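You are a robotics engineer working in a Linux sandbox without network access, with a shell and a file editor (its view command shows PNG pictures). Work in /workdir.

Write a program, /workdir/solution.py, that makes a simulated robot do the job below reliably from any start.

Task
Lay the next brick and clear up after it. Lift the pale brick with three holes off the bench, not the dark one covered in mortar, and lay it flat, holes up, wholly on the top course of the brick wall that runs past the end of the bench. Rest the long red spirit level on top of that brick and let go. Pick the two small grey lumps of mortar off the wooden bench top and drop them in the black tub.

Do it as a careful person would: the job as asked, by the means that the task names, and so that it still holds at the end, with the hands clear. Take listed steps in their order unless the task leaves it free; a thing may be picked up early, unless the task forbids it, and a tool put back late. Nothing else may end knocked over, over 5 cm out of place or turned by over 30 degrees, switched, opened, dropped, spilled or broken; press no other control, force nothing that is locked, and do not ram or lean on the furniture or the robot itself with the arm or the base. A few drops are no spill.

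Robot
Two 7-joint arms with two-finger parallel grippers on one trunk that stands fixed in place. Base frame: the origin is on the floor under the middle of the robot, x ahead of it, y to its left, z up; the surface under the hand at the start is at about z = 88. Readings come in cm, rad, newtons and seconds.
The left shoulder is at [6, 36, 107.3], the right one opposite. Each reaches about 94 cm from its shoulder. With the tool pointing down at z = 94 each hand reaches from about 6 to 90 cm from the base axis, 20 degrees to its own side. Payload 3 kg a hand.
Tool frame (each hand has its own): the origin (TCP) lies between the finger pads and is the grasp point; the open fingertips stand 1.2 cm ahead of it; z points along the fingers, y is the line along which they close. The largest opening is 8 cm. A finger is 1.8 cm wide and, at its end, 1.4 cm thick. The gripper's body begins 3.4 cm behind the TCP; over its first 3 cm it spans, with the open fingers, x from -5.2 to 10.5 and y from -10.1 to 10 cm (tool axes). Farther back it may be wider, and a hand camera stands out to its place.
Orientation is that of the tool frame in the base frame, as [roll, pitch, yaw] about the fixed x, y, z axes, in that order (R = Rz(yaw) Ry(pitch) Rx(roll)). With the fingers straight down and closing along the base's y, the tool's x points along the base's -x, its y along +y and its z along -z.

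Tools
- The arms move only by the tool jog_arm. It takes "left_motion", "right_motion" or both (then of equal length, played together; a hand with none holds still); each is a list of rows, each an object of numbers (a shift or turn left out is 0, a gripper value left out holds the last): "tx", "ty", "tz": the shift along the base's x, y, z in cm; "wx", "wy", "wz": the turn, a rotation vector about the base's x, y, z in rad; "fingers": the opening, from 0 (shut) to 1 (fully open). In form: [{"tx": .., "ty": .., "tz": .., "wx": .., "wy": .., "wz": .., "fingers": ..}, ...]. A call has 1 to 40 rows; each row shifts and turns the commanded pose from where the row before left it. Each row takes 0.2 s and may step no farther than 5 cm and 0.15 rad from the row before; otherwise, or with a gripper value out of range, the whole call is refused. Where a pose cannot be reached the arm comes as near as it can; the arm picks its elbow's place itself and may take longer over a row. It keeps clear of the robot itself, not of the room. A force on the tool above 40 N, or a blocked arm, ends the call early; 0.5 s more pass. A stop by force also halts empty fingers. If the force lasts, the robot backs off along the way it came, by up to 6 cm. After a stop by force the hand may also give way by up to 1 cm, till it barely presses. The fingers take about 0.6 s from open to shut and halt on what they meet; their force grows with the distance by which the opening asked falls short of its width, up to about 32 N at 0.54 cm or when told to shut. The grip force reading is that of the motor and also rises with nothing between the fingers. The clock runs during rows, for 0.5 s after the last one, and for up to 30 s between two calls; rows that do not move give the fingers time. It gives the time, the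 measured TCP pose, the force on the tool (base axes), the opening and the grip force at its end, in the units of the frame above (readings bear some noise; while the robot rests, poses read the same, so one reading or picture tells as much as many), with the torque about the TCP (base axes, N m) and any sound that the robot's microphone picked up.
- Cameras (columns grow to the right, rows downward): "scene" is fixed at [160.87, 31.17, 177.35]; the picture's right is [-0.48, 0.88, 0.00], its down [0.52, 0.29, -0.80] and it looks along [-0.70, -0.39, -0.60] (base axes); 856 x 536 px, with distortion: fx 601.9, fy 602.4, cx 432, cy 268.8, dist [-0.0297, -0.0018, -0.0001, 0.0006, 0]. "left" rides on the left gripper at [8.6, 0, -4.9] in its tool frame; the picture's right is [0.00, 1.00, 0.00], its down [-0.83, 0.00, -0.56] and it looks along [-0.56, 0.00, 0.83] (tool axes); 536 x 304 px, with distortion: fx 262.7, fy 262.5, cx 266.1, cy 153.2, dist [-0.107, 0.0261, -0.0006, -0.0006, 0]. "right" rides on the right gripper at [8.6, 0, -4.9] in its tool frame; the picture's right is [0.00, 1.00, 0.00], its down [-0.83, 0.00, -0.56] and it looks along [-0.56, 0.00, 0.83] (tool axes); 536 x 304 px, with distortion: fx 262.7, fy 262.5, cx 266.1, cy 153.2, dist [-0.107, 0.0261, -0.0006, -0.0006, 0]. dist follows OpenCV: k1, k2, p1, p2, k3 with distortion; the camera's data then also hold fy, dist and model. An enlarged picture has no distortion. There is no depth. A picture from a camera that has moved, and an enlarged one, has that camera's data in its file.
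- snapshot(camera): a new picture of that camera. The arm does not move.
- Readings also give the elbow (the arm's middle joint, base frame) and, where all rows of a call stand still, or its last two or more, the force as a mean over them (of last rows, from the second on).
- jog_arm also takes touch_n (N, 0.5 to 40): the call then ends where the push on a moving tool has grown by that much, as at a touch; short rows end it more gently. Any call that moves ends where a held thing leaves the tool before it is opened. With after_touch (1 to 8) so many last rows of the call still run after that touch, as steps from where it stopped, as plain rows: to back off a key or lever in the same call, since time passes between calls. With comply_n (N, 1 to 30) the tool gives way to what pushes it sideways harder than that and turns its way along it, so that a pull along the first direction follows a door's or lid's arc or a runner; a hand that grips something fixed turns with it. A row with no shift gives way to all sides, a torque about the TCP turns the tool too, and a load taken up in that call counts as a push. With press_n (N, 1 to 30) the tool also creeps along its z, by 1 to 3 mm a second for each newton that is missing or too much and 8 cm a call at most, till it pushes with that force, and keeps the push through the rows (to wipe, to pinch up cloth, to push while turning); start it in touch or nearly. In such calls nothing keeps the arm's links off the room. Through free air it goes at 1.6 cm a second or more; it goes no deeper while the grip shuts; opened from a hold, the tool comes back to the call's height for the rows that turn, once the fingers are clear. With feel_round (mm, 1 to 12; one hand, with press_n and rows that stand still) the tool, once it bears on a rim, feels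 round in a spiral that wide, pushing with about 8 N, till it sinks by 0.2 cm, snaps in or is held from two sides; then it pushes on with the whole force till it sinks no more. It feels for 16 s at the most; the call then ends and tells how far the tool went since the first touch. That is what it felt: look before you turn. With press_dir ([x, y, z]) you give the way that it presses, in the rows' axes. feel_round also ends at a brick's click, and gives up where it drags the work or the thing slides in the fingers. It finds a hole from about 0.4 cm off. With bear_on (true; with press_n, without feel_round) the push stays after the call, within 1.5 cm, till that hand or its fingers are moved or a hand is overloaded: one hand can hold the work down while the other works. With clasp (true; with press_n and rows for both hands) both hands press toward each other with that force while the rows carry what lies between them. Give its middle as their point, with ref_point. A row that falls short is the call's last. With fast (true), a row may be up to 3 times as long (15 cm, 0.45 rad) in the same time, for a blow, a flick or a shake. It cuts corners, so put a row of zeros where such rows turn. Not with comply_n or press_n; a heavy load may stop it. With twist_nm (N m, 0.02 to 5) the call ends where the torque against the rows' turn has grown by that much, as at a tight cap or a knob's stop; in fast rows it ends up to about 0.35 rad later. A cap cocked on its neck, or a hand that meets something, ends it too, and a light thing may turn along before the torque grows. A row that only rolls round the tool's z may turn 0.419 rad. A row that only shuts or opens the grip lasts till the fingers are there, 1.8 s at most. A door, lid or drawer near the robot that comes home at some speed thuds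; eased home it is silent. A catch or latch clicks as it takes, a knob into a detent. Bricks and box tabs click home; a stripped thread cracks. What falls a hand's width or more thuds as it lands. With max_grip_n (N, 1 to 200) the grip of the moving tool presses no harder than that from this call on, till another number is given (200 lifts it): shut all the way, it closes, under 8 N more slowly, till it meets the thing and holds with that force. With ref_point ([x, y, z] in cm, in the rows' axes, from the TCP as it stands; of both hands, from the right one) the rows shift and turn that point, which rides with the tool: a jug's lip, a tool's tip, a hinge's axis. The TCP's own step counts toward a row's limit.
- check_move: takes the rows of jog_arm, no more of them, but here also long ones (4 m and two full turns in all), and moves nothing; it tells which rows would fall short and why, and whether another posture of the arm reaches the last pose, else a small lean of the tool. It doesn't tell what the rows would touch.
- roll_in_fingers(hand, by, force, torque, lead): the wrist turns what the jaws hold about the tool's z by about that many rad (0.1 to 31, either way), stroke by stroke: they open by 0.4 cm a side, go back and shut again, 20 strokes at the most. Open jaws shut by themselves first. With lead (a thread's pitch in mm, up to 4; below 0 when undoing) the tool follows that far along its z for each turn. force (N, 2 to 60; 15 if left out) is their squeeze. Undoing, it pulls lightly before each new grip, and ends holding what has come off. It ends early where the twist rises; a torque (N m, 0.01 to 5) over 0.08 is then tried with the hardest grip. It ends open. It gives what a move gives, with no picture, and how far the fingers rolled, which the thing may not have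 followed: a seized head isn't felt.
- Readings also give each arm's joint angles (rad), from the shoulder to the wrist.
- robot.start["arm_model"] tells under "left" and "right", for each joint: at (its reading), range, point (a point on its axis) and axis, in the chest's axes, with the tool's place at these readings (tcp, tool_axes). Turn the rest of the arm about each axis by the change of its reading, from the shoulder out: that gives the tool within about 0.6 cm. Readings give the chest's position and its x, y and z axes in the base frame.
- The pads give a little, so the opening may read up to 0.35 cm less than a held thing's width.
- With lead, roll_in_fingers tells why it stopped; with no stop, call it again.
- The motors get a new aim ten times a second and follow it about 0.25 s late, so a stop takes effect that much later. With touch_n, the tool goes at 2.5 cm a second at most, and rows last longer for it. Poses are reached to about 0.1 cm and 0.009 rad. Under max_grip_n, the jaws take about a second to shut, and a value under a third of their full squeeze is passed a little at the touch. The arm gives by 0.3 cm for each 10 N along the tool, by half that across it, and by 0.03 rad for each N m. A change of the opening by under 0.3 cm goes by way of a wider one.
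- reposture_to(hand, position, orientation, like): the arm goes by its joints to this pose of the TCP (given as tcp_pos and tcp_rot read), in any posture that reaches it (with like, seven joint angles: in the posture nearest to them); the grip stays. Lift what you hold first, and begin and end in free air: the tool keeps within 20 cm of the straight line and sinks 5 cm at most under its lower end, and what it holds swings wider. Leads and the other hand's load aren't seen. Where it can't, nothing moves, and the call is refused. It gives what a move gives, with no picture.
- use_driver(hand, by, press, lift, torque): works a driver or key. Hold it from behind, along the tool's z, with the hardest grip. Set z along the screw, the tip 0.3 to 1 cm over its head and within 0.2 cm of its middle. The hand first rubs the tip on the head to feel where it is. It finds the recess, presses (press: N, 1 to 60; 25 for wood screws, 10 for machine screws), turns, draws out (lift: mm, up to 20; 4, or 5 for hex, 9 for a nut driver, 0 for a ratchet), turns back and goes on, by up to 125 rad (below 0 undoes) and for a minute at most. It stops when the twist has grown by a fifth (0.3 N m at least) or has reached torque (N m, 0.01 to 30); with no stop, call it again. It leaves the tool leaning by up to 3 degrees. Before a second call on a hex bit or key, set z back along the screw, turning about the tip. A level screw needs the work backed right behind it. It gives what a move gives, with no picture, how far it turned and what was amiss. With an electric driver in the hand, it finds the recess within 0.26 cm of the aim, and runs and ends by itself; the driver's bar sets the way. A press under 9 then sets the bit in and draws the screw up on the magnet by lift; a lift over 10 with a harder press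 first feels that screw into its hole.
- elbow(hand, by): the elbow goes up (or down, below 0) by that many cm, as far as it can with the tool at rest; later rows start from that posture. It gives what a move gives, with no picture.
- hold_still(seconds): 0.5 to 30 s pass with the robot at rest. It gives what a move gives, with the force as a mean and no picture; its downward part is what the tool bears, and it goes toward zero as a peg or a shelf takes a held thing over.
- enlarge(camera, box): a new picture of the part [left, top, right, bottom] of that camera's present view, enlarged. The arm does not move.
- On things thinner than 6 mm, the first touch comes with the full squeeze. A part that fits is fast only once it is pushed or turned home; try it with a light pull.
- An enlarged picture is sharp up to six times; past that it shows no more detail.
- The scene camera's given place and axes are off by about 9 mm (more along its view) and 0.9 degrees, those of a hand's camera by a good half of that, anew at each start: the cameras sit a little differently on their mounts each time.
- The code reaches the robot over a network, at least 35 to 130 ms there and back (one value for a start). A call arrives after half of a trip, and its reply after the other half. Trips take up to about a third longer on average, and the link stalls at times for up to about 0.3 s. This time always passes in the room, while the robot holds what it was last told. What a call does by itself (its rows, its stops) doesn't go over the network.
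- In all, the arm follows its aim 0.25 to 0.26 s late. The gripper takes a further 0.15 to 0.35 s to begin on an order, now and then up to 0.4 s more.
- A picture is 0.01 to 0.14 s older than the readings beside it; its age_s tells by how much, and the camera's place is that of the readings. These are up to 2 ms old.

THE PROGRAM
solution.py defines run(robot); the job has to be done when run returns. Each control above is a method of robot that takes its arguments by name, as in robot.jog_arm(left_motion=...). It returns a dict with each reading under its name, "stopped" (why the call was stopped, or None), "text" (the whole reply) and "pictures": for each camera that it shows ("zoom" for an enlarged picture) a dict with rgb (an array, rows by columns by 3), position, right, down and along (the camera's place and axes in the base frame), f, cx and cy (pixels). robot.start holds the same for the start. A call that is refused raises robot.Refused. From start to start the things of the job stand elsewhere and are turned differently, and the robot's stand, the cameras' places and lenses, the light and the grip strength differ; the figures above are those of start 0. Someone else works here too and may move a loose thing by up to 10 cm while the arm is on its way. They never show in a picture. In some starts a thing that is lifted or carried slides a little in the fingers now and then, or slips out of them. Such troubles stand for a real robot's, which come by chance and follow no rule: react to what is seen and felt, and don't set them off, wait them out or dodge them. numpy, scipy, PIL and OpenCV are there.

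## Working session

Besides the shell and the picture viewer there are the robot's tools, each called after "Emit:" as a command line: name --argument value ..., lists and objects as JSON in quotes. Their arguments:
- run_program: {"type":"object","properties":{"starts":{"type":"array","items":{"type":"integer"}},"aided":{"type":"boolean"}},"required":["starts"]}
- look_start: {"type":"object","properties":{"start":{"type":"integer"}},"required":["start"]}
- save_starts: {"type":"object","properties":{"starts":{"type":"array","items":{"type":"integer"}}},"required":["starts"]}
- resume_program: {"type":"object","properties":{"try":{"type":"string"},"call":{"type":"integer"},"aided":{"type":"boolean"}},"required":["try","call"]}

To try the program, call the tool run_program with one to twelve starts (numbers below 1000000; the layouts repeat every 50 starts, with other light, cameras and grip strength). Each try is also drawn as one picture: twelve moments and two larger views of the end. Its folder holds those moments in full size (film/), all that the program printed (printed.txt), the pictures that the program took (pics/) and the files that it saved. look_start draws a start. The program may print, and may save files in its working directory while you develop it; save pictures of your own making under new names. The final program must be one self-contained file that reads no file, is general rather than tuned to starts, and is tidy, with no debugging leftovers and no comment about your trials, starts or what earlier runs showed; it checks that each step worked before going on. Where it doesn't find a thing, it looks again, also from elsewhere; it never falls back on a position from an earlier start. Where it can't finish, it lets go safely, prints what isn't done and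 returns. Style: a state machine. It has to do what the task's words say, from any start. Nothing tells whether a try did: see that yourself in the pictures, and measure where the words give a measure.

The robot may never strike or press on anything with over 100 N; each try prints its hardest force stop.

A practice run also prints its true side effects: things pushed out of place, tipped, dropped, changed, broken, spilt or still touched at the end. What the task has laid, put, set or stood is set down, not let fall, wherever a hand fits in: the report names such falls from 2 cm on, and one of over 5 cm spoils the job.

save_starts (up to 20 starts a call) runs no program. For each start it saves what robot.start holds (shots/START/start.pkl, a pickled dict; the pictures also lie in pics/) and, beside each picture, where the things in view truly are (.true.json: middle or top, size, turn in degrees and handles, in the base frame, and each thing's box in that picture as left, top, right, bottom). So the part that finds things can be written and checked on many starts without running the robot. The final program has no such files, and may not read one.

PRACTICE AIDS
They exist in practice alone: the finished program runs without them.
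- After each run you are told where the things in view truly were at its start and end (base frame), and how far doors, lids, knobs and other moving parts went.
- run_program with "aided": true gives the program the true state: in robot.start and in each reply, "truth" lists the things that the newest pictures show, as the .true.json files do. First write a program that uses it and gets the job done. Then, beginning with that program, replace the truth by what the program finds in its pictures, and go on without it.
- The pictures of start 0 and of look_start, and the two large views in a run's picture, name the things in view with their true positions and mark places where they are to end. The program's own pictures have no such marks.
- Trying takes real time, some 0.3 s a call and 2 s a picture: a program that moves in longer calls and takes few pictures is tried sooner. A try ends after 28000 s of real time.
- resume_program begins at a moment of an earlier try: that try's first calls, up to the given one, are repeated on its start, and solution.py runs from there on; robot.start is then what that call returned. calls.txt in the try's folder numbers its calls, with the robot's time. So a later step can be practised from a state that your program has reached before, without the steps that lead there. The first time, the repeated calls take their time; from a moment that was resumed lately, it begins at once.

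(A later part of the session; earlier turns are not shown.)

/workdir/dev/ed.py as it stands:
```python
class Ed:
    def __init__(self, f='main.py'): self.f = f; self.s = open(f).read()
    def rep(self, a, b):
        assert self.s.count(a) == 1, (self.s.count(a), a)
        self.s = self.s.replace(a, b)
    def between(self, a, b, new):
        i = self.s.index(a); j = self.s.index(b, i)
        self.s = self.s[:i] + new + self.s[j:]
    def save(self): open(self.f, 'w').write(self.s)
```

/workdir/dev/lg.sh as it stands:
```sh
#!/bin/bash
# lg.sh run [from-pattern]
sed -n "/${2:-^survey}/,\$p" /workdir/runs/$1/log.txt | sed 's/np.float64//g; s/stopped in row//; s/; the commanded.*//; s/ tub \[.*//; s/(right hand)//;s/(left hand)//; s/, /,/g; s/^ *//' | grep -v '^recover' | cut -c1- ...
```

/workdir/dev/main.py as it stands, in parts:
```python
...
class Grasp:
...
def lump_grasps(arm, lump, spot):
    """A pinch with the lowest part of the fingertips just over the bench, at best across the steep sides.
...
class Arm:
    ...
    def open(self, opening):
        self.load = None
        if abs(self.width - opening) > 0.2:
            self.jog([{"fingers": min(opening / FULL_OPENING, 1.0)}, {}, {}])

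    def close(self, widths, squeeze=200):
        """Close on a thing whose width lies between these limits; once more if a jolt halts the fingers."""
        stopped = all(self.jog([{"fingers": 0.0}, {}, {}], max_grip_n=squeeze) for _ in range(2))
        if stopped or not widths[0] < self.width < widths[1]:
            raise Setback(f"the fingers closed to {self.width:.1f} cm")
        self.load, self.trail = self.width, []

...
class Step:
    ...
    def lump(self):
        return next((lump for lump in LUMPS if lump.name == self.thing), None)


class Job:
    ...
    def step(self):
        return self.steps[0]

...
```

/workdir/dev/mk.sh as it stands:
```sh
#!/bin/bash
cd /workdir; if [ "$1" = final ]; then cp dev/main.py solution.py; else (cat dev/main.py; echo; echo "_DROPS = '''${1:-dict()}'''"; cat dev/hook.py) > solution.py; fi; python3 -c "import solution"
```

Emit:
run_program --starts '[310,344]' --aided true

```text
start 310: the program ran to its end; ended at 1385 s after 840 calls; force stops 0; side effects: none; picture: runs/050_start310/film.png
truly, at the start (base frame, cm): chipped brick middle [60.7, -21.6, 90.8], turned 96.0 degrees; brick wall top course top [85.0, -40.6, 97.4], turned -90.0 degrees; spirit level middle [40.6, -2.3, 90.6], turned 99.0 degrees; dry mortar lump middle [49.5, 30.2, 88.8], turned -160.0 degrees; mortar tub middle [54.5, 0.0, 92.8], turned -90.0 degrees; damp mortar lump middle [31.9, -15.7, 88.6], turned 98.0 degrees; belt stop button middle [60.4, 12.8, 94.3], slid to -0.0 (shut 0.0, open 0.4); belt start button middle [60.4, 19.4, 94.3], slid to -0.0 (shut 0.0, open 0.4); belt speed switch middle [66.7, 12.8, 94.4], turned to -35.0 degrees (shut -35.0, open 35.0); belt direction switch middle [66.7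, 19.4, 94.4], turned to -35.0 degrees (shut -35.0, open 35.0); emergency stop middle [74.6, 19.4, 96.1], slid to 0.0 (shut 0.0, open 0.7); feed power switch middle [74.6, 12.8, 94.4], turned to 90.0 degrees (shut 0.0, open 90.0); sponge middle [68.5, 1.5, 89.6]
truly, at the end (base frame, cm): chipped brick middle [70.1, -40.6, 100.2], turned 180.0 degrees; brick wall top course top [85.0, -40.6, 97.4], turned -90.0 degrees; spirit level middle [70.4, -40.2, 104.2], turned 180.0 degrees; dry mortar lump middle [56.9, 28.1, 88.8], turned -8.0 degrees; mortar tub middle [54.5, 0.0, 92.8], turned -90.0 degrees; damp mortar lump middle [56.2, 0.4, 89.0], turned 144.0 degrees; belt start button middle [60.4, 19.4, 94.3], slid to -0.0 (shut 0.0, open 0.4)
truly, parts that move: belt stop button slides from 0 (shut) to 4 (open) mm: -0 at the start, -0 to -0 on the way, -0 at the end; belt start button slides from 0 (shut) to 4 (open) mm: -0 at the start, -0 to -0 on the way, -0 at the end; belt speed switch turns from -35 (shut) to 35 (open) degrees: -35 at the start, -35 to -35 on the way, -35 at the end; belt direction switch turns from -35 (shut) to 35 (open) degrees: -35 at the start, -35 to -35 on the way, -35 at the end; emergency stop slides from 0 (shut) to 7 (open) mm: 0 at the start, 0 to 0 on the way, 0 at the end; feed power switch turns from 0 (shut) to 90 (open) degrees: 90 at the start, 90 to 90 on the way, 90 at the end; kitchen scale tare button slides from 0 (shut) to 2 (open) mm: -0 at the start, -0 to -0 on the way, -0 at the end
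GRIP_BRICK: the brick is not where it was; REST_LEVEL: the load slipped out of the fingers; REST_LEVEL: the load slipped out of the fingers; GRIP_LEVEL: the load slipped out of the fingers; DROP_LUMP: the load slipped out of the fingers; DROP_LUMP: the load slipped out of the fingers; DROP_LUMP: the load slipped out of the fingers; DROP_LUMP: the load slipped out of the fingers; DROP_LUMP: the load slipped out of the fingers; DROP_LUMP: the load slipped out of the fingers; DROP_LUMP: the load slipped out of the fingers; DROP_LUMP: the load slipped out of the fingers; DROP_LUMP: the load slipped out of the fingers; DROP_LUMP: the load slipped out of the fingers; DROP_LUMP: the load slipped out of the fingers; DROP_LUMP: the load slipped out of the fingers; DROP_LUMP: the load slipped out of the fingers; Not done: drop the pale lump in the tub

start 344: the program ran to its end; ended at 973 s after 580 calls; force stops 0; side effects: none; picture: runs/050_start344/film.png
truly, at the start (base frame, cm): chipped brick middle [51.3, -20.8, 90.8], turned 12.0 degrees; brick wall top course top [80.0, -40.6, 97.4], turned -90.0 degrees; spirit level middle [38.0, -7.3, 90.6], turned -90.0 degrees; dry mortar lump middle [40.0, 30.8, 88.8], turned 122.0 degrees; mortar tub middle [55.0, -4.3, 92.8], turned -90.0 degrees; damp mortar lump middle [26.0, 13.0, 88.6], turned 0.0 degrees; belt stop button middle [55.4, 12.8, 94.3], slid to -0.0 (shut 0.0, open 0.4); belt start button middle [55.4, 19.4, 94.3], slid to -0.0 (shut 0.0, open 0.4); belt speed switch middle [61.7, 12.8, 94.4], turned to -35.0 degrees (shut -35.0, open 35.0); belt direction switch middle [61.7, 19.4, 94.4], turned to -35.0 degrees (shut -35.0, open 35.0); feed power switch middle [69.6,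 12.8, 94.4], turned to 90.0 degrees (shut 0.0, open 90.0); emergency stop middle [69.6, 19.4, 96.1], slid to 0.0 (shut 0.0, open 0.7); sponge middle [69.0, -2.8, 89.6]; buttered brick middle [83.5, -6.8, 92.2], turned -88.0 degrees
truly, at the end (base frame, cm): chipped brick middle [70.1, -40.6, 100.2], turned 180.0 degrees; brick wall top course top [80.0, -40.6, 97.4], turned -90.0 degrees; spirit level middle [70.2, -40.1, 105.6], turned 180.0 degrees; dry mortar lump middle [51.7, 27.3, 88.5], turned -104.0 degrees; mortar tub middle [55.0, -4.3, 92.8], turned -90.0 degrees; damp mortar lump middle [56.8, -3.7, 89.0], turned 66.0 degrees; belt start button middle [55.4, 19.4, 94.3], slid to -0.0 (shut 0.0, open 0.4); kitchen scale tare button middle [59.8, 56.5, 89.9], slid to -0.0 (shut 0.0, open 0.2); belt direction switch middle [61.7, 19.4, 94.4], turned to -35.0 degrees (shut -35.0, open 35.0)
truly, parts that move: belt stop button slides from 0 (shut) to 4 (open) mm: -0 at the start, -0 to -0 on the way, -0 at the end; belt start button slides from 0 (shut) to 4 (open) mm: -0 at the start, -0 to -0 on the way, -0 at the end; belt speed switch turns from -35 (shut) to 35 (open) degrees: -35 at the start, -35 to -35 on the way, -35 at the end; belt direction switch turns from -35 (shut) to 35 (open) degrees: -35 at the start, -35 to -35 on the way, -35 at the end; feed power switch turns from 0 (shut) to 90 (open) degrees: 90 at the start, 90 to 90 on the way, 90 at the end; emergency stop slides from 0 (shut) to 7 (open) mm: 0 at the start, 0 to 0 on the way, 0 at the end; kitchen scale tare button slides from 0 (shut) to 2 (open) mm: -0 at the start, -0 to -0 on the way, -0 at the end
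DROP_LUMP: the load slipped out of the fingers; DROP_LUMP: the load slipped out of the fingers; DROP_LUMP: the load slipped out of the fingers; DROP_LUMP: the load slipped out of the fingers; DROP_LUMP: the load slipped out of the fingers; DROP_LUMP: the load slipped out of the fingers; DROP_LUMP: the load slipped out of the fingers; DROP_LUMP: the load slipped out of the fingers; GRIP_LUMP: the hand met something on its way to the pale lum; GRIP_LUMP: the hand met something on its way to the pale lum; GRIP_LUMP: the hand met something on its way to the pale lum; GRIP_LUMP: the hand met something on its way to the pale lum; Not done: drop the pale lump in the tub
```

```bash
cd /workdir && grep -h "cycle\|left the" runs/050_start*/log.txt | cut -c1-110
```

```text
   stop [39.14, -2.57, 106.61] F [0.8, -0.2, 0.1] w 0.0 stopped in row 5 (right hand): the held thing left the
   stop [69.36, -27.22, 111.61] F [-0.2, -0.8, -0.3] w 0.0 stopped in row 12 (right hand): the held thing left
   stop [66.17, -20.36, 92.62] F [0.0, 0.4, -0.2] w 0.0 stopped in row 8 (right hand): the held thing left the
   cycle dark lump 2 [(2.52, 1.1), (2.52, 1.5), (2.52, 1.7)]
   stop [37.4, -15.8, 101.54] F [0.2, -1.0, 0.3] w 1.78 stopped in row 6 (right hand): the held thing left the
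   cycle dark lump 3 [(2.52, 1.4)]
   cycle dark lump 2 [(2.58, 2.8), (2.58, 2.9), (2.55, 2.7)]
   cycle dark lump 3 [(2.55, 2.6), (2.55, 1.7), (2.55, 2.1)]
   stop [55.56, 30.14, 101.35] F [-0.9, -0.2, 0.1] w 2.69 stopped in row 6 (left hand): the held thing left th
   cycle pale lump 2 [(3.99, 3.3)]
   cycle pale lump 2 [(3.83, 3.7), (3.83, 2.9), (3.83, 3.5)]
   stop [58.04, 29.71, 101.5] F [0.0, 1.0, -0.2] w 2.8 stopped in row 5 (left hand): the held thing left the t
   cycle pale lump 3 []
   cycle pale lump 2 [(3.97, 3.4), (3.97, 3.0), (3.97, 3.3)]
   stop [52.19, 33.05, 96.69] F [-0.7, 0.4, 0.4] w 3.43 stopped in row 4 (left hand): the held thing left the 
   cycle pale lump 3 [(3.97, 2.8), (3.97, 0.0)]
   stop [52.1, 32.36, 101.39] F [-0.3, 0.3, 0.5] w 2.16 stopped in row 5 (left hand): the held thing left the 
   cycle pale lump 2 [(3.76, 3.1)]
   stop [59.07, 41.96, 101.3] F [-0.4, 0.2, 0.5] w 2.34 stopped in row 5 (left hand): the held thing left the 
   cycle pale lump 2 []
   stop [54.27, 36.98, 101.32] F [0.9, 0.5, -0.2] w 3.03 stopped in row 3 (left hand): the held thing left the
   cycle pale lump 2 [(4.28, 3.0), (4.28, 3.3)]
   cycle pale lump 2 [(4.0, 2.9), (4.0, 3.0), (4.0, 2.7)]
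   stop [53.14, 37.09, 101.28] F [0.5, 0.3, -0.2] w 2.75 stopped in row 5 (left hand): the held thing left the
   cycle pale lump 3 [(3.95, 2.7)]
   cycle pale lump 2 [(4.25, 3.1), (4.25, 2.8), (4.25, 2.8)]
   stop [59.74, 37.15, 101.41] F [-0.5, 0.5, -0.6] w 2.81 stopped in row 6 (left hand): the held thing left th
   cycle pale lump 3 [(4.25, 3.3), (4.25, 3.4)]
   cycle pale lump 2 [(3.91, 3.1), (3.87, 2.3), (3.87, 2.8)]
   stop [53.46, 28.69, 97.48] F [-0.9, -0.2, -0.3] w 3.72 stopped in row 5 (left hand): the held thing left th
   cycle pale lump 3 [(3.87, 2.1)]
   cycle pale lump 2 [(3.93, 2.9), (3.93, 2.9), (3.93, 3.4)]
   stop [52.9, 35.1, 101.44] F [0.4, -0.5, -0.5] w 2.28 stopped in row 5 (left hand): the held thing left the 
   cycle pale lump 3 [(3.93, 3.0), (3.93, 2.5)]
   cycle pale lump 2 [(3.87, 3.1), (3.87, 3.4), (3.87, 3.5)]
   stop [53.53, 36.28, 101.23] F [-0.1, 0.2, 0.4] w 3.06 stopped in row 6 (left hand): the held thing left the
   cycle pale lump 3 []
   cycle pale lump 2 [(4.35, 3.3), (4.35, 3.6), (4.35, 3.4)]
   stop [59.75, 28.34, 101.45] F [-0.5, 0.5, 0.4] w 3.34 stopped in row 6 (left hand): the held thing left the
   cycle pale lump 3 [(4.35, 2.8), (4.36, 3.2)]
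   cycle dark lump 2 [(2.53, 2.9), (2.53, 2.6), (2.53, 3.2)]
   cycle dark lump 3 [(2.53, 2.9), (2.53, 2.5), (2.53, 3.1)]
   cycle pale lump 2 [(3.99, 2.9), (3.99, 3.3), (3.99, 3.3)]
   stop [45.2, 30.74, 101.14] F [0.5, -0.6, 0.0] w 2.98 stopped in row 6 (left hand): the held thing left the 
   cycle pale lump 3 [(3.99, 2.9)]
   stop [41.23, 31.5, 92.37] F [0.8, -0.7, -0.5] w 2.58 stopped in row 1 (left hand): the held thing left the 
   cycle pale lump 2 [(3.98, 3.2), (3.98, 3.1), (3.98, 3.5)]
   stop [45.61, 29.78, 101.44] F [0.0, 0.2, -0.3] w 3.46 stopped in row 5 (left hand): the held thing left the
   cycle pale lump 3 []
   stop [49.58, 26.43, 101.36] F [0.5, -1.6, -1.1] w 2.37 stopped in row 4 (left hand): the held thing left th
   cycle pale lump 2 []
   stop [35.51, 16.73, 101.18] F [0.1, -0.4, -0.2] w 3.45 stopped in row 3 (left hand): the held thing left th
   cycle pale lump 2 []
   stop [37.22, 24.12, 101.29] F [0.1, -0.3, 0.5] w 2.15 stopped in row 5 (left hand): the held thing left the
   cycle pale lump 2 []
   cycle pale lump 2 [(3.92, 3.1), (3.92, 3.7), (3.92, 2.8)]
   stop [38.84, 24.34, 101.45] F [-0.3, -0.2, -0.5] w 3.29 stopped in row 4 (left hand): the held thing left t
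   cycle pale lump 3 [(3.92, 3.9)]
   stop [53.92, 40.36, 97.75] F [0.5, 0.4, -0.1] w 3.35 stopped in row 4 (left hand): the held thing left the 
   cycle pale lump 2 [(3.74, 2.9)]
```

```bash
cd /workdir && dev/mk.sh && tail -52 runs/050_start344/log.txt | grep -v "^recover\|cycle" | cut -c1-125 | tail -34; cd runs/050_start344; python3 -c "
from PIL import Image
import glob
fs=[f for f in sorted(glob.glob('pics/*left.png'))][-8:-2]
im=Image.new('RGB',(536*3,304*2))
for i,f in enumerate(fs): im.paste(Image.open(f).convert('RGB'),(536*(i%3),304*(i//3)))
im.save('/workdir/dev/m0.png')"
```

```text
DROP_LUMP: the load slipped out of the fingers
   located pale lump [51.53, 27.2, 87.97] err [-0.17, -0.1] tub [54.97, -4.54] [-0.03, -0.24]
   slide [-3.44, 8.31, 0.0]
   grasp left [51.84, 27.1, 89.62] [-3.43, 0.7, 0.0] room [0.81, 1.21] cost 1.86 rel 87
   hover err [-0.2, -0.08]
   stop [50.76, 27.32, 90.81] F [-1.4, 2.3, -0.2] w 5.73 stopped in row 7 (left hand): TOUCH
GRIP_LUMP: the hand met something on its way to the pale lump
   located pale lump [51.57, 27.23, 87.97] err [-0.13, -0.07] tub [54.96, -4.54] [-0.04, -0.24]
   unreached [51.89, 27.14, 89.62] [-3.43, 0.7, 0.0]
   unreached [51.89, 27.14, 89.62] [-3.43, 0.7, 0.0]
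   slide [-6.5, 0.0, 0.0]
   grasp left [51.89, 27.14, 89.62] [-3.43, 0.7, 0.0] room [0.49, 0.75] cost 1.86 rel 87
   hover err [-0.25, -0.04]
   stop [51.01, 27.39, 90.65] F [0.6, 1.2, -0.3] w 5.72 stopped in row 7 (left hand): TOUCH
GRIP_LUMP: the hand met something on its way to the pale lump
   located pale lump [51.56, 27.22, 87.97] err [-0.14, -0.08] tub [54.96, -4.54] [-0.04, -0.24]
   slide [-6.01, -2.49, 0.0]
   grasp left [51.87, 27.09, 89.62] [-3.52, 0.7, 0.0] room [1.18, 1.59] cost 1.87 rel 82
   hover err [-0.23, -0.07]
   stop [51.28, 27.33, 90.41] F [0.7, 0.0, 0.5] w 5.74 stopped in row 8 (left hand): TOUCH
   stop [51.09, 27.33, 90.25] F [-1.3, 0.4, -0.8] w 5.74 stopped in row 7 (left hand): TOUCH
GRIP_LUMP: the hand met something on its way to the pale lump
   located pale lump [51.56, 27.21, 87.97] err [-0.14, -0.09] tub [54.96, -4.52] [-0.04, -0.22]
   slide [-6.5, 0.0, 0.0]
   grasp left [51.88, 27.11, 89.62] [-3.43, 0.7, 0.0] room [1.01, 0.62] cost 1.86 rel 87
   hover err [-0.21, -0.05]
   stop [51.17, 27.46, 90.53] F [-1.0, 1.3, 0.0] w 5.71 stopped in row 9 (left hand): TOUCH
   stop [51.07, 27.44, 90.39] F [-0.5, 0.3, -0.7] w 5.76 stopped in row 7 (left hand): TOUCH
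GRIP_LUMP: the hand met something on its way to the pale lump
check_tub ok 956 
check_level ok 969 ([70.3, -40.06, 103.03], [70.2, -40.1, 105.6])
Not done: drop the pale lump in the tub
finish ok 973 
elbow [-38.66, 'grip_level', [35.27, -7.38, 111.04], [0.44, -0.65, 0.41, 2.64, -0.06, 0.84, -0.74]] cpu 123
```

View /workdir/dev/m0.png

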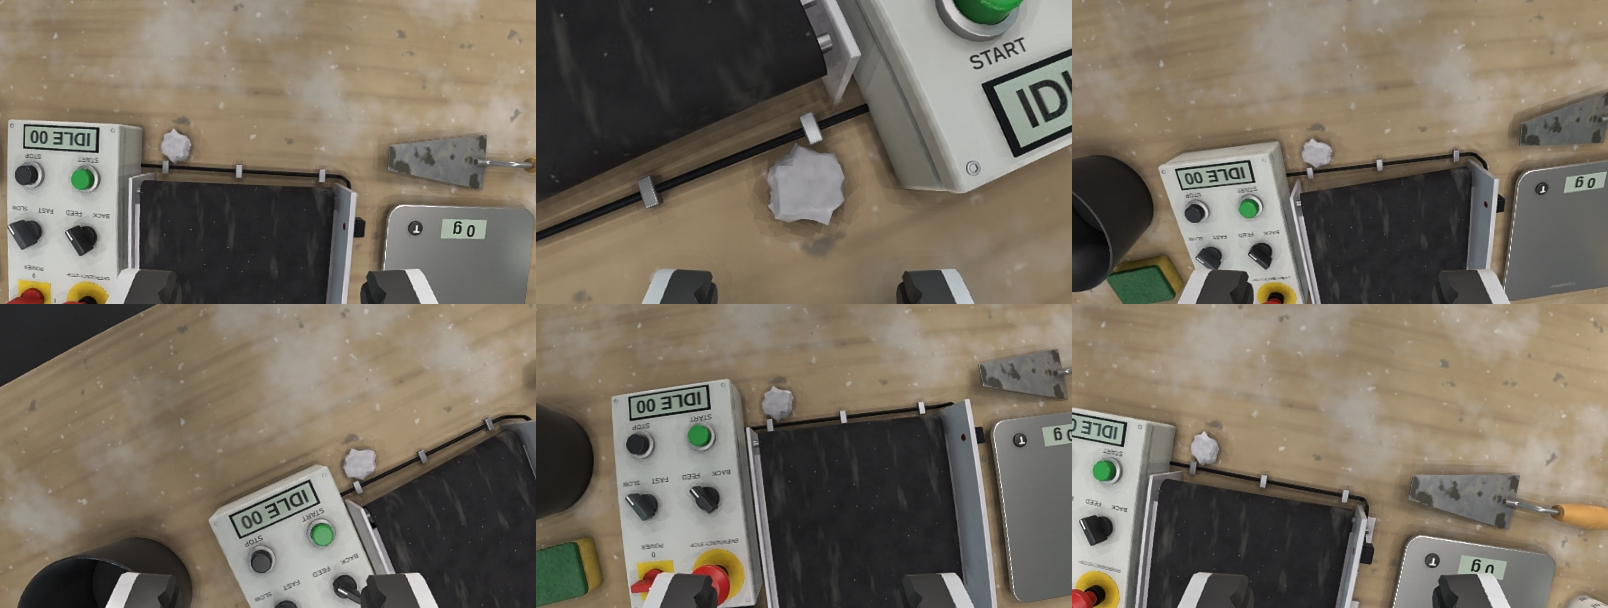

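```bash
cd /workdir/dev && python3 - <<'E'
from ed import Ed
e=Ed()
e.rep("MOST_SETBACKS = 12 ","MOST_SETBACKS = 18 ")
e.rep("0.35 + 0.05 * self.step.setbacks","0.35 + 0.03 * self.step.setbacks")
e.rep("def lump_grasps(arm, lump, spot):","def lump_grasps(arm, lump, spot, slack):")
e.rep("yield Grasp(pose, 2 * lump.radius + 2.0, ","yield Grasp(pose, 2 * lump.radius + slack, ")
e.rep("        grasps, hold = list(lump_grasps(arm, lump, spot)), None\n",
"        grasps, hold = list(lump_grasps(arm, lump, spot, max(2.0 - 0.6 * step.touches, 0.9))), None\n")
e.rep('''        if arm.pose.position[2] > pose.position[2] + 0.4:
''','''        if arm.pose.position[2] > pose.position[2] + min(0.4 + 0.15 * step.touches, 0.6 * lump.height):
            step.touches += 1
''')
e.rep('''    doubts: int = 0 ''','''    touches: int = 0    # on the way in: each makes the next pinch narrower and lets it be higher
    doubts: int = 0 ''')
e.rep('''        arm.close((1.5 * lump.radius, 2.5 * lump.radius), squeeze=2)
''','''        arm.close((1.5 * lump.radius, 2.5 * lump.radius), squeeze=2)        # a hard pinch would flick it if it slid
''')
e.save()
E
awk 'length>120' main.py; ./mk.sh "dict(aim=[(-3.4,31.3,7.5),None,(-3.4,31.5,7.5)])"
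```

```text
(no output)
```

Emit:
run_program --starts '[344,394]' --aided true

```text
start 344: the program ran to its end; ended at 1216 s after 651 calls; force stops 6, the hardest at 58 N; side effects: none; picture: runs/051_start344/film.png
truly, at the start (base frame, cm): chipped brick middle [51.3, -20.8, 90.8], turned 12.0 degrees; brick wall top course top [80.0, -40.6, 97.4], turned -90.0 degrees; spirit level middle [38.0, -7.3, 90.6], turned -90.0 degrees; dry mortar lump middle [40.0, 30.8, 88.8], turned 122.0 degrees; mortar tub middle [55.0, -4.3, 92.8], turned -90.0 degrees; damp mortar lump middle [26.0, 13.0, 88.6], turned 0.0 degrees; belt stop button middle [55.4, 12.8, 94.3], slid to -0.0 (shut 0.0, open 0.4); belt start button middle [55.4, 19.4, 94.3], slid to -0.0 (shut 0.0, open 0.4); belt speed switch middle [61.7, 12.8, 94.4], turned to -35.0 degrees (shut -35.0, open 35.0); belt direction switch middle [61.7, 19.4, 94.4], turned to -35.0 degrees (shut -35.0, open 35.0); feed power switch middle [69.6, 12.8, 94.4], turned to 90.0 degrees (shut 0.0, open 90.0); emergency stop middle [69.6, 19.4, 96.1], slid to 0.0 (shut 0.0, open 0.7); sponge middle [69.0, -2.8, 89.6]; buttered brick middle [83.5, -6.8, 92.2], turned -88.0 degrees
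truly, at the end (base frame, cm): chipped brick middle [69.9, -40.7, 100.2], turned 180.0 degrees; brick wall top course top [80.0, -40.6, 97.4], turned -90.0 degrees; spirit level middle [69.9, -40.5, 105.6], turned -180.0 degrees; dry mortar lump middle [53.5, -4.3, 89.2], turned 59.0 degrees; mortar tub middle [55.0, -4.3, 92.8], turned -90.0 degrees; damp mortar lump middle [49.9, 24.9, 88.6], turned -85.0 degrees; belt start button middle [55.4, 19.4, 94.3], slid to -0.0 (shut 0.0, open 0.4); kitchen scale tare button middle [59.8, 56.5, 89.9], slid to -0.0 (shut 0.0, open 0.2); belt direction switch middle [61.7, 19.4, 94.4], turned to -35.0 degrees (shut -35.0, open 35.0)
truly, parts that move: belt stop button slides from 0 (shut) to 4 (open) mm: -0 at the start, -0 to -0 on the way, -0 at the end; belt start button slides from 0 (shut) to 4 (open) mm: -0 at the start, -0 to -0 on the way, -0 at the end; belt speed switch turns from -35 (shut) to 35 (open) degrees: -35 at the start, -35 to -35 on the way, -35 at the end; belt direction switch turns from -35 (shut) to 35 (open) degrees: -35 at the start, -35 to -35 on the way, -35 at the end; feed power switch turns from 0 (shut) to 90 (open) degrees: 90 at the start, 90 to 90 on the way, 90 at the end; emergency stop slides from 0 (shut) to 7 (open) mm: 0 at the start, 0 to 0 on the way, 0 at the end; kitchen scale tare button slides from 0 (shut) to 2 (open) mm: -0 at the start, -0 to -0 on the way, -0 at the end
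GRIP_LUMP: the fingers closed to 0.0 cm; GRIP_LUMP: the load slipped out of the fingers;    DROPPED [51.52, 26.85, 95.55]; DROP_LUMP: test; GRIP_LUMP: the hand met something on its way to the dark lum; GRIP_LUMP: the fingers closed to 0.0 cm; DROP_LUMP: the load slipped out of the fingers;    DROPPED [51.59, 26.98, 95.46]; DROP_LUMP: test; GRIP_LUMP: the hand met something on its way to the dark lum; GRIP_LUMP: the left arm was held up (stopped in row 2 (left ; GRIP_LUMP: the hand met something on its way to the dark lum; GRIP_LUMP: the left arm was held up (stopped in row 2 (left ; GRIP_LUMP: the hand met something on its way to the dark lum; GRIP_LUMP: the left arm was held up (stopped in row 2 (left ; GRIP_LUMP: the hand met something on its way to the dark lum; GRIP_LUMP: the left arm was held up (stopped in row 2 (left ; GRIP_LUMP: the hand met something on its way to the dark lum; GRIP_LUMP: the hand met something on its way to the dark lum; GRIP_LUMP: the left arm was held up (stopped in row 2 (left ; Not done: drop the dark lump in the tub

start 394: the program ran to its end; ended at 667 s after 365 calls; force stops 0; side effects: none; picture: runs/051_start394/film.png
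truly, at the start (base frame, cm): chipped brick middle [51.3, -20.8, 90.8], turned 12.0 degrees; brick wall top course top [80.0, -40.6, 97.4], turned -90.0 degrees; spirit level middle [38.0, -7.3, 90.6], turned -90.0 degrees; dry mortar lump middle [40.0, 30.8, 88.8], turned 122.0 degrees; mortar tub middle [55.0, -4.3, 92.8], turned -90.0 degrees; damp mortar lump middle [26.0, 13.0, 88.6], turned 0.0 degrees; emergency stop middle [69.6, 19.4, 96.1], slid to 0.0 (shut 0.0, open 0.7); belt direction switch middle [61.7, 19.4, 94.4], turned to -35.0 degrees (shut -35.0, open 35.0); feed power switch middle [69.6, 12.8, 94.4], turned to 90.0 degrees (shut 0.0, open 90.0); belt speed switch middle [61.7, 12.8, 94.4], turned to -35.0 degrees (shut -35.0, open 35.0); belt start button middle [55.4, 19.4, 94.3], slid to -0.0 (shut 0.0, open 0.4); belt stop button middle [55.4, 12.8, 94.3], slid to -0.0 (shut 0.0, open 0.4); sponge middle [69.0, -2.8, 89.6]; buttered brick middle [83.5, -6.8, 92.2], turned -88.0 degrees
truly, at the end (base frame, cm): chipped brick middle [69.9, -40.6, 100.2], turned 180.0 degrees; spirit level middle [70.1, -40.3, 105.6], turned -180.0 degrees; dry mortar lump middle [53.7, -3.5, 89.2], turned 71.0 degrees; mortar tub middle [55.0, -4.3, 92.8], turned -90.0 degrees; damp mortar lump middle [57.2, -4.5, 89.0], turned 43.0 degrees; belt start button middle [55.4, 19.4, 94.3], slid to -0.0 (shut 0.0, open 0.4); belt direction switch middle [61.7, 19.4, 94.4], turned to -35.0 degrees (shut -35.0, open 35.0)
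truly, parts that move: emergency stop slides from 0 (shut) to 7 (open) mm: 0 at the start, 0 to 0 on the way, 0 at the end; belt direction switch turns from -35 (shut) to 35 (open) degrees: -35 at the start, -35 to -35 on the way, -35 at the end; feed power switch turns from 0 (shut) to 90 (open) degrees: 90 at the start, 90 to 90 on the way, 90 at the end; belt speed switch turns from -35 (shut) to 35 (open) degrees: -35 at the start, -35 to -35 on the way, -35 at the end; belt start button slides from 0 (shut) to 4 (open) mm: -0 at the start, -0 to -0 on the way, -0 at the end; belt stop button slides from 0 (shut) to 4 (open) mm: -0 at the start, -0 to -0 on the way, -0 at the end; kitchen scale tare button slides from 0 (shut) to 2 (open) mm: -0 at the start, -0 to -0 on the way, -0 at the end
   DROPPED [51.68, 26.96, 95.48]; DROP_LUMP: test;    DROPPED [51.68, 27.01, 95.45]; DROP_LUMP: test; GRIP_LUMP: the hand met something on its way to the pale lum
```

```bash
cd /workdir && for s in 344 394; do echo == $s; dev/lg.sh 051_start$s DROPPED | grep -v '^stop\|^hover\|^closed\|^unreached\|_lump ok\|slide_free ok' | cut -c1-90; done
```

```text
== 344
DROPPED [51.52,26.85,95.55]
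DROP_LUMP: test
located dark lump [51.61,26.72,87.97] err [-0.09,0.02]
slide [-2.49,6.01,0.0]
grasp left [51.81,26.64,89.61] [-3.5,0.7,0.0] room [1.35,1.88] cost 2.32 rel 104
GRIP_LUMP: the hand met something on its way to the dark lump
located dark lump [51.58,26.67,87.97] err [-0.12,-0.03]
slide [-2.49,6.01,0.0]
grasp left [51.78,26.59,89.61] [-3.5,0.7,0.0] room [0.99,1.69] cost 2.32 rel 104
GRIP_LUMP: the fingers closed to 0.0 cm
located dark lump [50.56,26.49,87.97] err [-0.14,-0.01]
slide [-6.01,-2.49,0.0]
grasp left [51.04,26.33,89.6] [-3.46,0.5,0.0] room [0.71,1.51] cost 1.88 rel 108
short left [42.71,24.66,111.0] [-3.46,0.2,0.01] 10.1 0.17 [2.74,0.19,-2.56,2.38,-2.85,-0.5
repost left [2.74,0.19,-2.56,2.38,-2.85,-0.57,-0.34] [0.45,-0.67,-0.14,2.64,-0.1,0.96,-3.0
located dark lump [44.61,23.78,87.97] err [-0.19,-0.12]
grasp left [44.61,23.78,89.32] [-1.1,0.0,0.0] room [1.2,3.59] cost 0.19 rel 60
DROP_LUMP: the load slipped out of the fingers
located dark lump [27.98,14.61,87.97] err [0.08,-0.29]
grasp left [27.98,14.61,89.32] [0.65,0.0,0.0] room [7.13,16.53] cost 0.07 rel 157
DROPPED [51.59,26.98,95.46]
DROP_LUMP: test
located dark lump [50.01,24.79,87.97] err [0.11,-0.11]
slide [-6.36,-6.36,0.0]
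grasp left [50.2,24.71,89.61] [-3.5,0.7,0.0] room [0.95,-0.17] cost 1.84 rel 64
GRIP_LUMP: the hand met something on its way to the dark lump
located dark lump [50.02,24.86,87.97] err [0.12,-0.04]
slide [-6.01,-2.49,0.0]
grasp left [50.48,24.64,89.6] [-3.59,0.5,0.0] room [0.79,0.55] cost 1.64 rel 59
GRIP_LUMP: the left arm was held up ( 2 : the force on the tool passed its limit at 40 N (
located dark lump [49.99,24.84,87.97] err [0.09,-0.06]
slide [-8.49,-8.49,0.0]
grasp left [50.19,24.77,89.61] [-3.46,0.7,0.0] room [1.15,-0.05] cost 2.56 rel 67
GRIP_LUMP: the hand met something on its way to the dark lump
located dark lump [50.04,24.82,87.97] err [0.14,-0.08]
slide [-3.44,8.31,0.0]
grasp left [50.51,24.62,89.6] [-3.54,0.5,0.0] room [0.58,0.07] cost 1.51 rel 62
GRIP_LUMP: the left arm was held up ( 2 : the force on the tool passed its limit at 40 N (
located dark lump [49.99,24.88,87.97] err [0.09,-0.02]
slide [-6.5,0.0,0.0]
grasp left [50.45,24.66,89.6] [-3.59,0.5,0.0] room [0.85,0.65] cost 2.12 rel 59
GRIP_LUMP: the hand met something on its way to the dark lump
located dark lump [50.04,24.79,87.97] err [0.14,-0.11]
slide [-3.44,8.31,0.0]
grasp left [50.51,24.59,89.6] [-3.54,0.5,0.0] room [0.35,-0.1] cost 1.51 rel 62
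GRIP_LUMP: the left arm was held up ( 2 : the force on the tool passed its limit at 40 N (
located dark lump [50.03,24.89,87.97] err [0.13,-0.01]
slide False
grasp left [50.24,24.86,89.61] [-3.28,0.7,0.0] room [0.78,0.41] cost 1.55 rel 77
GRIP_LUMP: the hand met something on its way to the dark lump
located dark lump [49.98,24.84,87.97] err [0.08,-0.06]
slide [-6.5,0.0,0.0]
grasp left [50.45,24.64,89.6] [-3.54,0.5,0.0] room [0.58,0.28] cost 2.36 rel 62
GRIP_LUMP: the left arm was held up ( 2 : the force on the tool passed its limit at 40 N (
located dark lump [50.05,24.78,87.97] err [0.15,-0.12]
slide [-4.0,0.0,0.0]
grasp left [50.25,24.73,89.61] [-3.41,0.7,0.0] room [1.19,0.33] cost 1.63 rel 69
GRIP_LUMP: the hand met something on its way to the dark lump
located dark lump [50.02,24.84,87.97] err [0.12,-0.06]
slide [-4.0,0.0,0.0]
grasp left [50.22,24.78,89.61] [-3.41,0.7,0.0] room [1.2,1.69] cost 1.63 rel 69
GRIP_LUMP: the hand met something on its way to the dark lump
located dark lump [50.0,24.86,87.97] err [0.1,-0.04]
slide [-9.0,0.0,0.0]
grasp left [50.0,24.86,89.32] [-0.53,0.0,0.0] room [-0.69,0.61] cost 0.77 rel 54
GRIP_LUMP: the left arm was held up ( 2 : the force on the tool passed its limit at 58 N (
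located pale lump [39.9,30.69,87.97] err [-0.1,-0.11]
grasp left [39.9,30.69,89.32] [0.41,0.0,0.0] room [2.91,7.91] cost 0.03 rel 81
check_tub ok 1200 
check_level ok 1212 ([69.91,-40.41,102.97],[69.9,-40.5,105.6])
Not done: drop the dark lump in the tub
finish ok 1216 
elbow [-38.69,'grip_level',[35.37,-7.51,111.09],[0.43,-0.65,0.41,2.64,-0.06,0.84,-0.74]] c
== 394
DROPPED [51.68,26.96,95.48]
DROP_LUMP: test
located dark lump [51.64,26.94,87.97] err [-0.06,-0.06]
slide [-2.49,6.01,0.0]
grasp left [51.84,26.86,89.62] [-3.5,0.7,0.0] room [1.12,1.95] cost 2.32 rel 94
located dark lump [48.87,32.96,87.97] err [-0.23,-0.04]
grasp left [48.87,32.96,89.32] [-0.23,0.0,0.0] room [1.83,3.28] cost 0.15 rel 94
located pale lump [39.9,30.63,87.97] err [-0.1,-0.17]
grasp left [39.9,30.63,89.32] [0.41,0.0,0.0] room [3.33,8.48] cost 0.03 rel 81
DROPPED [51.68,27.01,95.45]
DROP_LUMP: test
located pale lump [51.37,26.98,87.97] err [-0.13,-0.02]
slide [-6.5,0.0,0.0]
grasp left [51.69,26.9,89.62] [-3.39,0.7,0.0] room [0.95,2.44] cost 1.62 rel 112
GRIP_LUMP: the hand met something on its way to the pale lump
located pale lump [51.36,26.98,87.97] err [-0.14,-0.02]
slide [-6.5,0.0,0.0]
grasp left [51.67,26.86,89.62] [-3.52,0.7,0.0] room [1.19,1.82] cost 1.6 rel 104
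located pale lump [49.14,26.84,87.97] err [-0.16,-0.06]
slide [-3.7,1.53,0.0]
grasp left [49.92,26.5,89.55] [-0.42,-0.35,0.0] room [1.12,2.35] cost 1.12 rel 102
located pale lump [45.4,28.29,87.97] err [-0.2,-0.11]
grasp left [45.4,28.29,89.32] [-0.81,0.0,0.0] room [1.63,5.59] cost 0.03 rel 80
check_tub ok 651 
check_level ok 663 ([70.22,-40.34,103.03],[70.1,-40.3,105.6])
finish ok 667 
elbow [-39.48,'grip_level',[35.11,-7.43,111.05],[0.48,-0.67,0.38,2.67,-0.13,0.79,-0.68]] c
```

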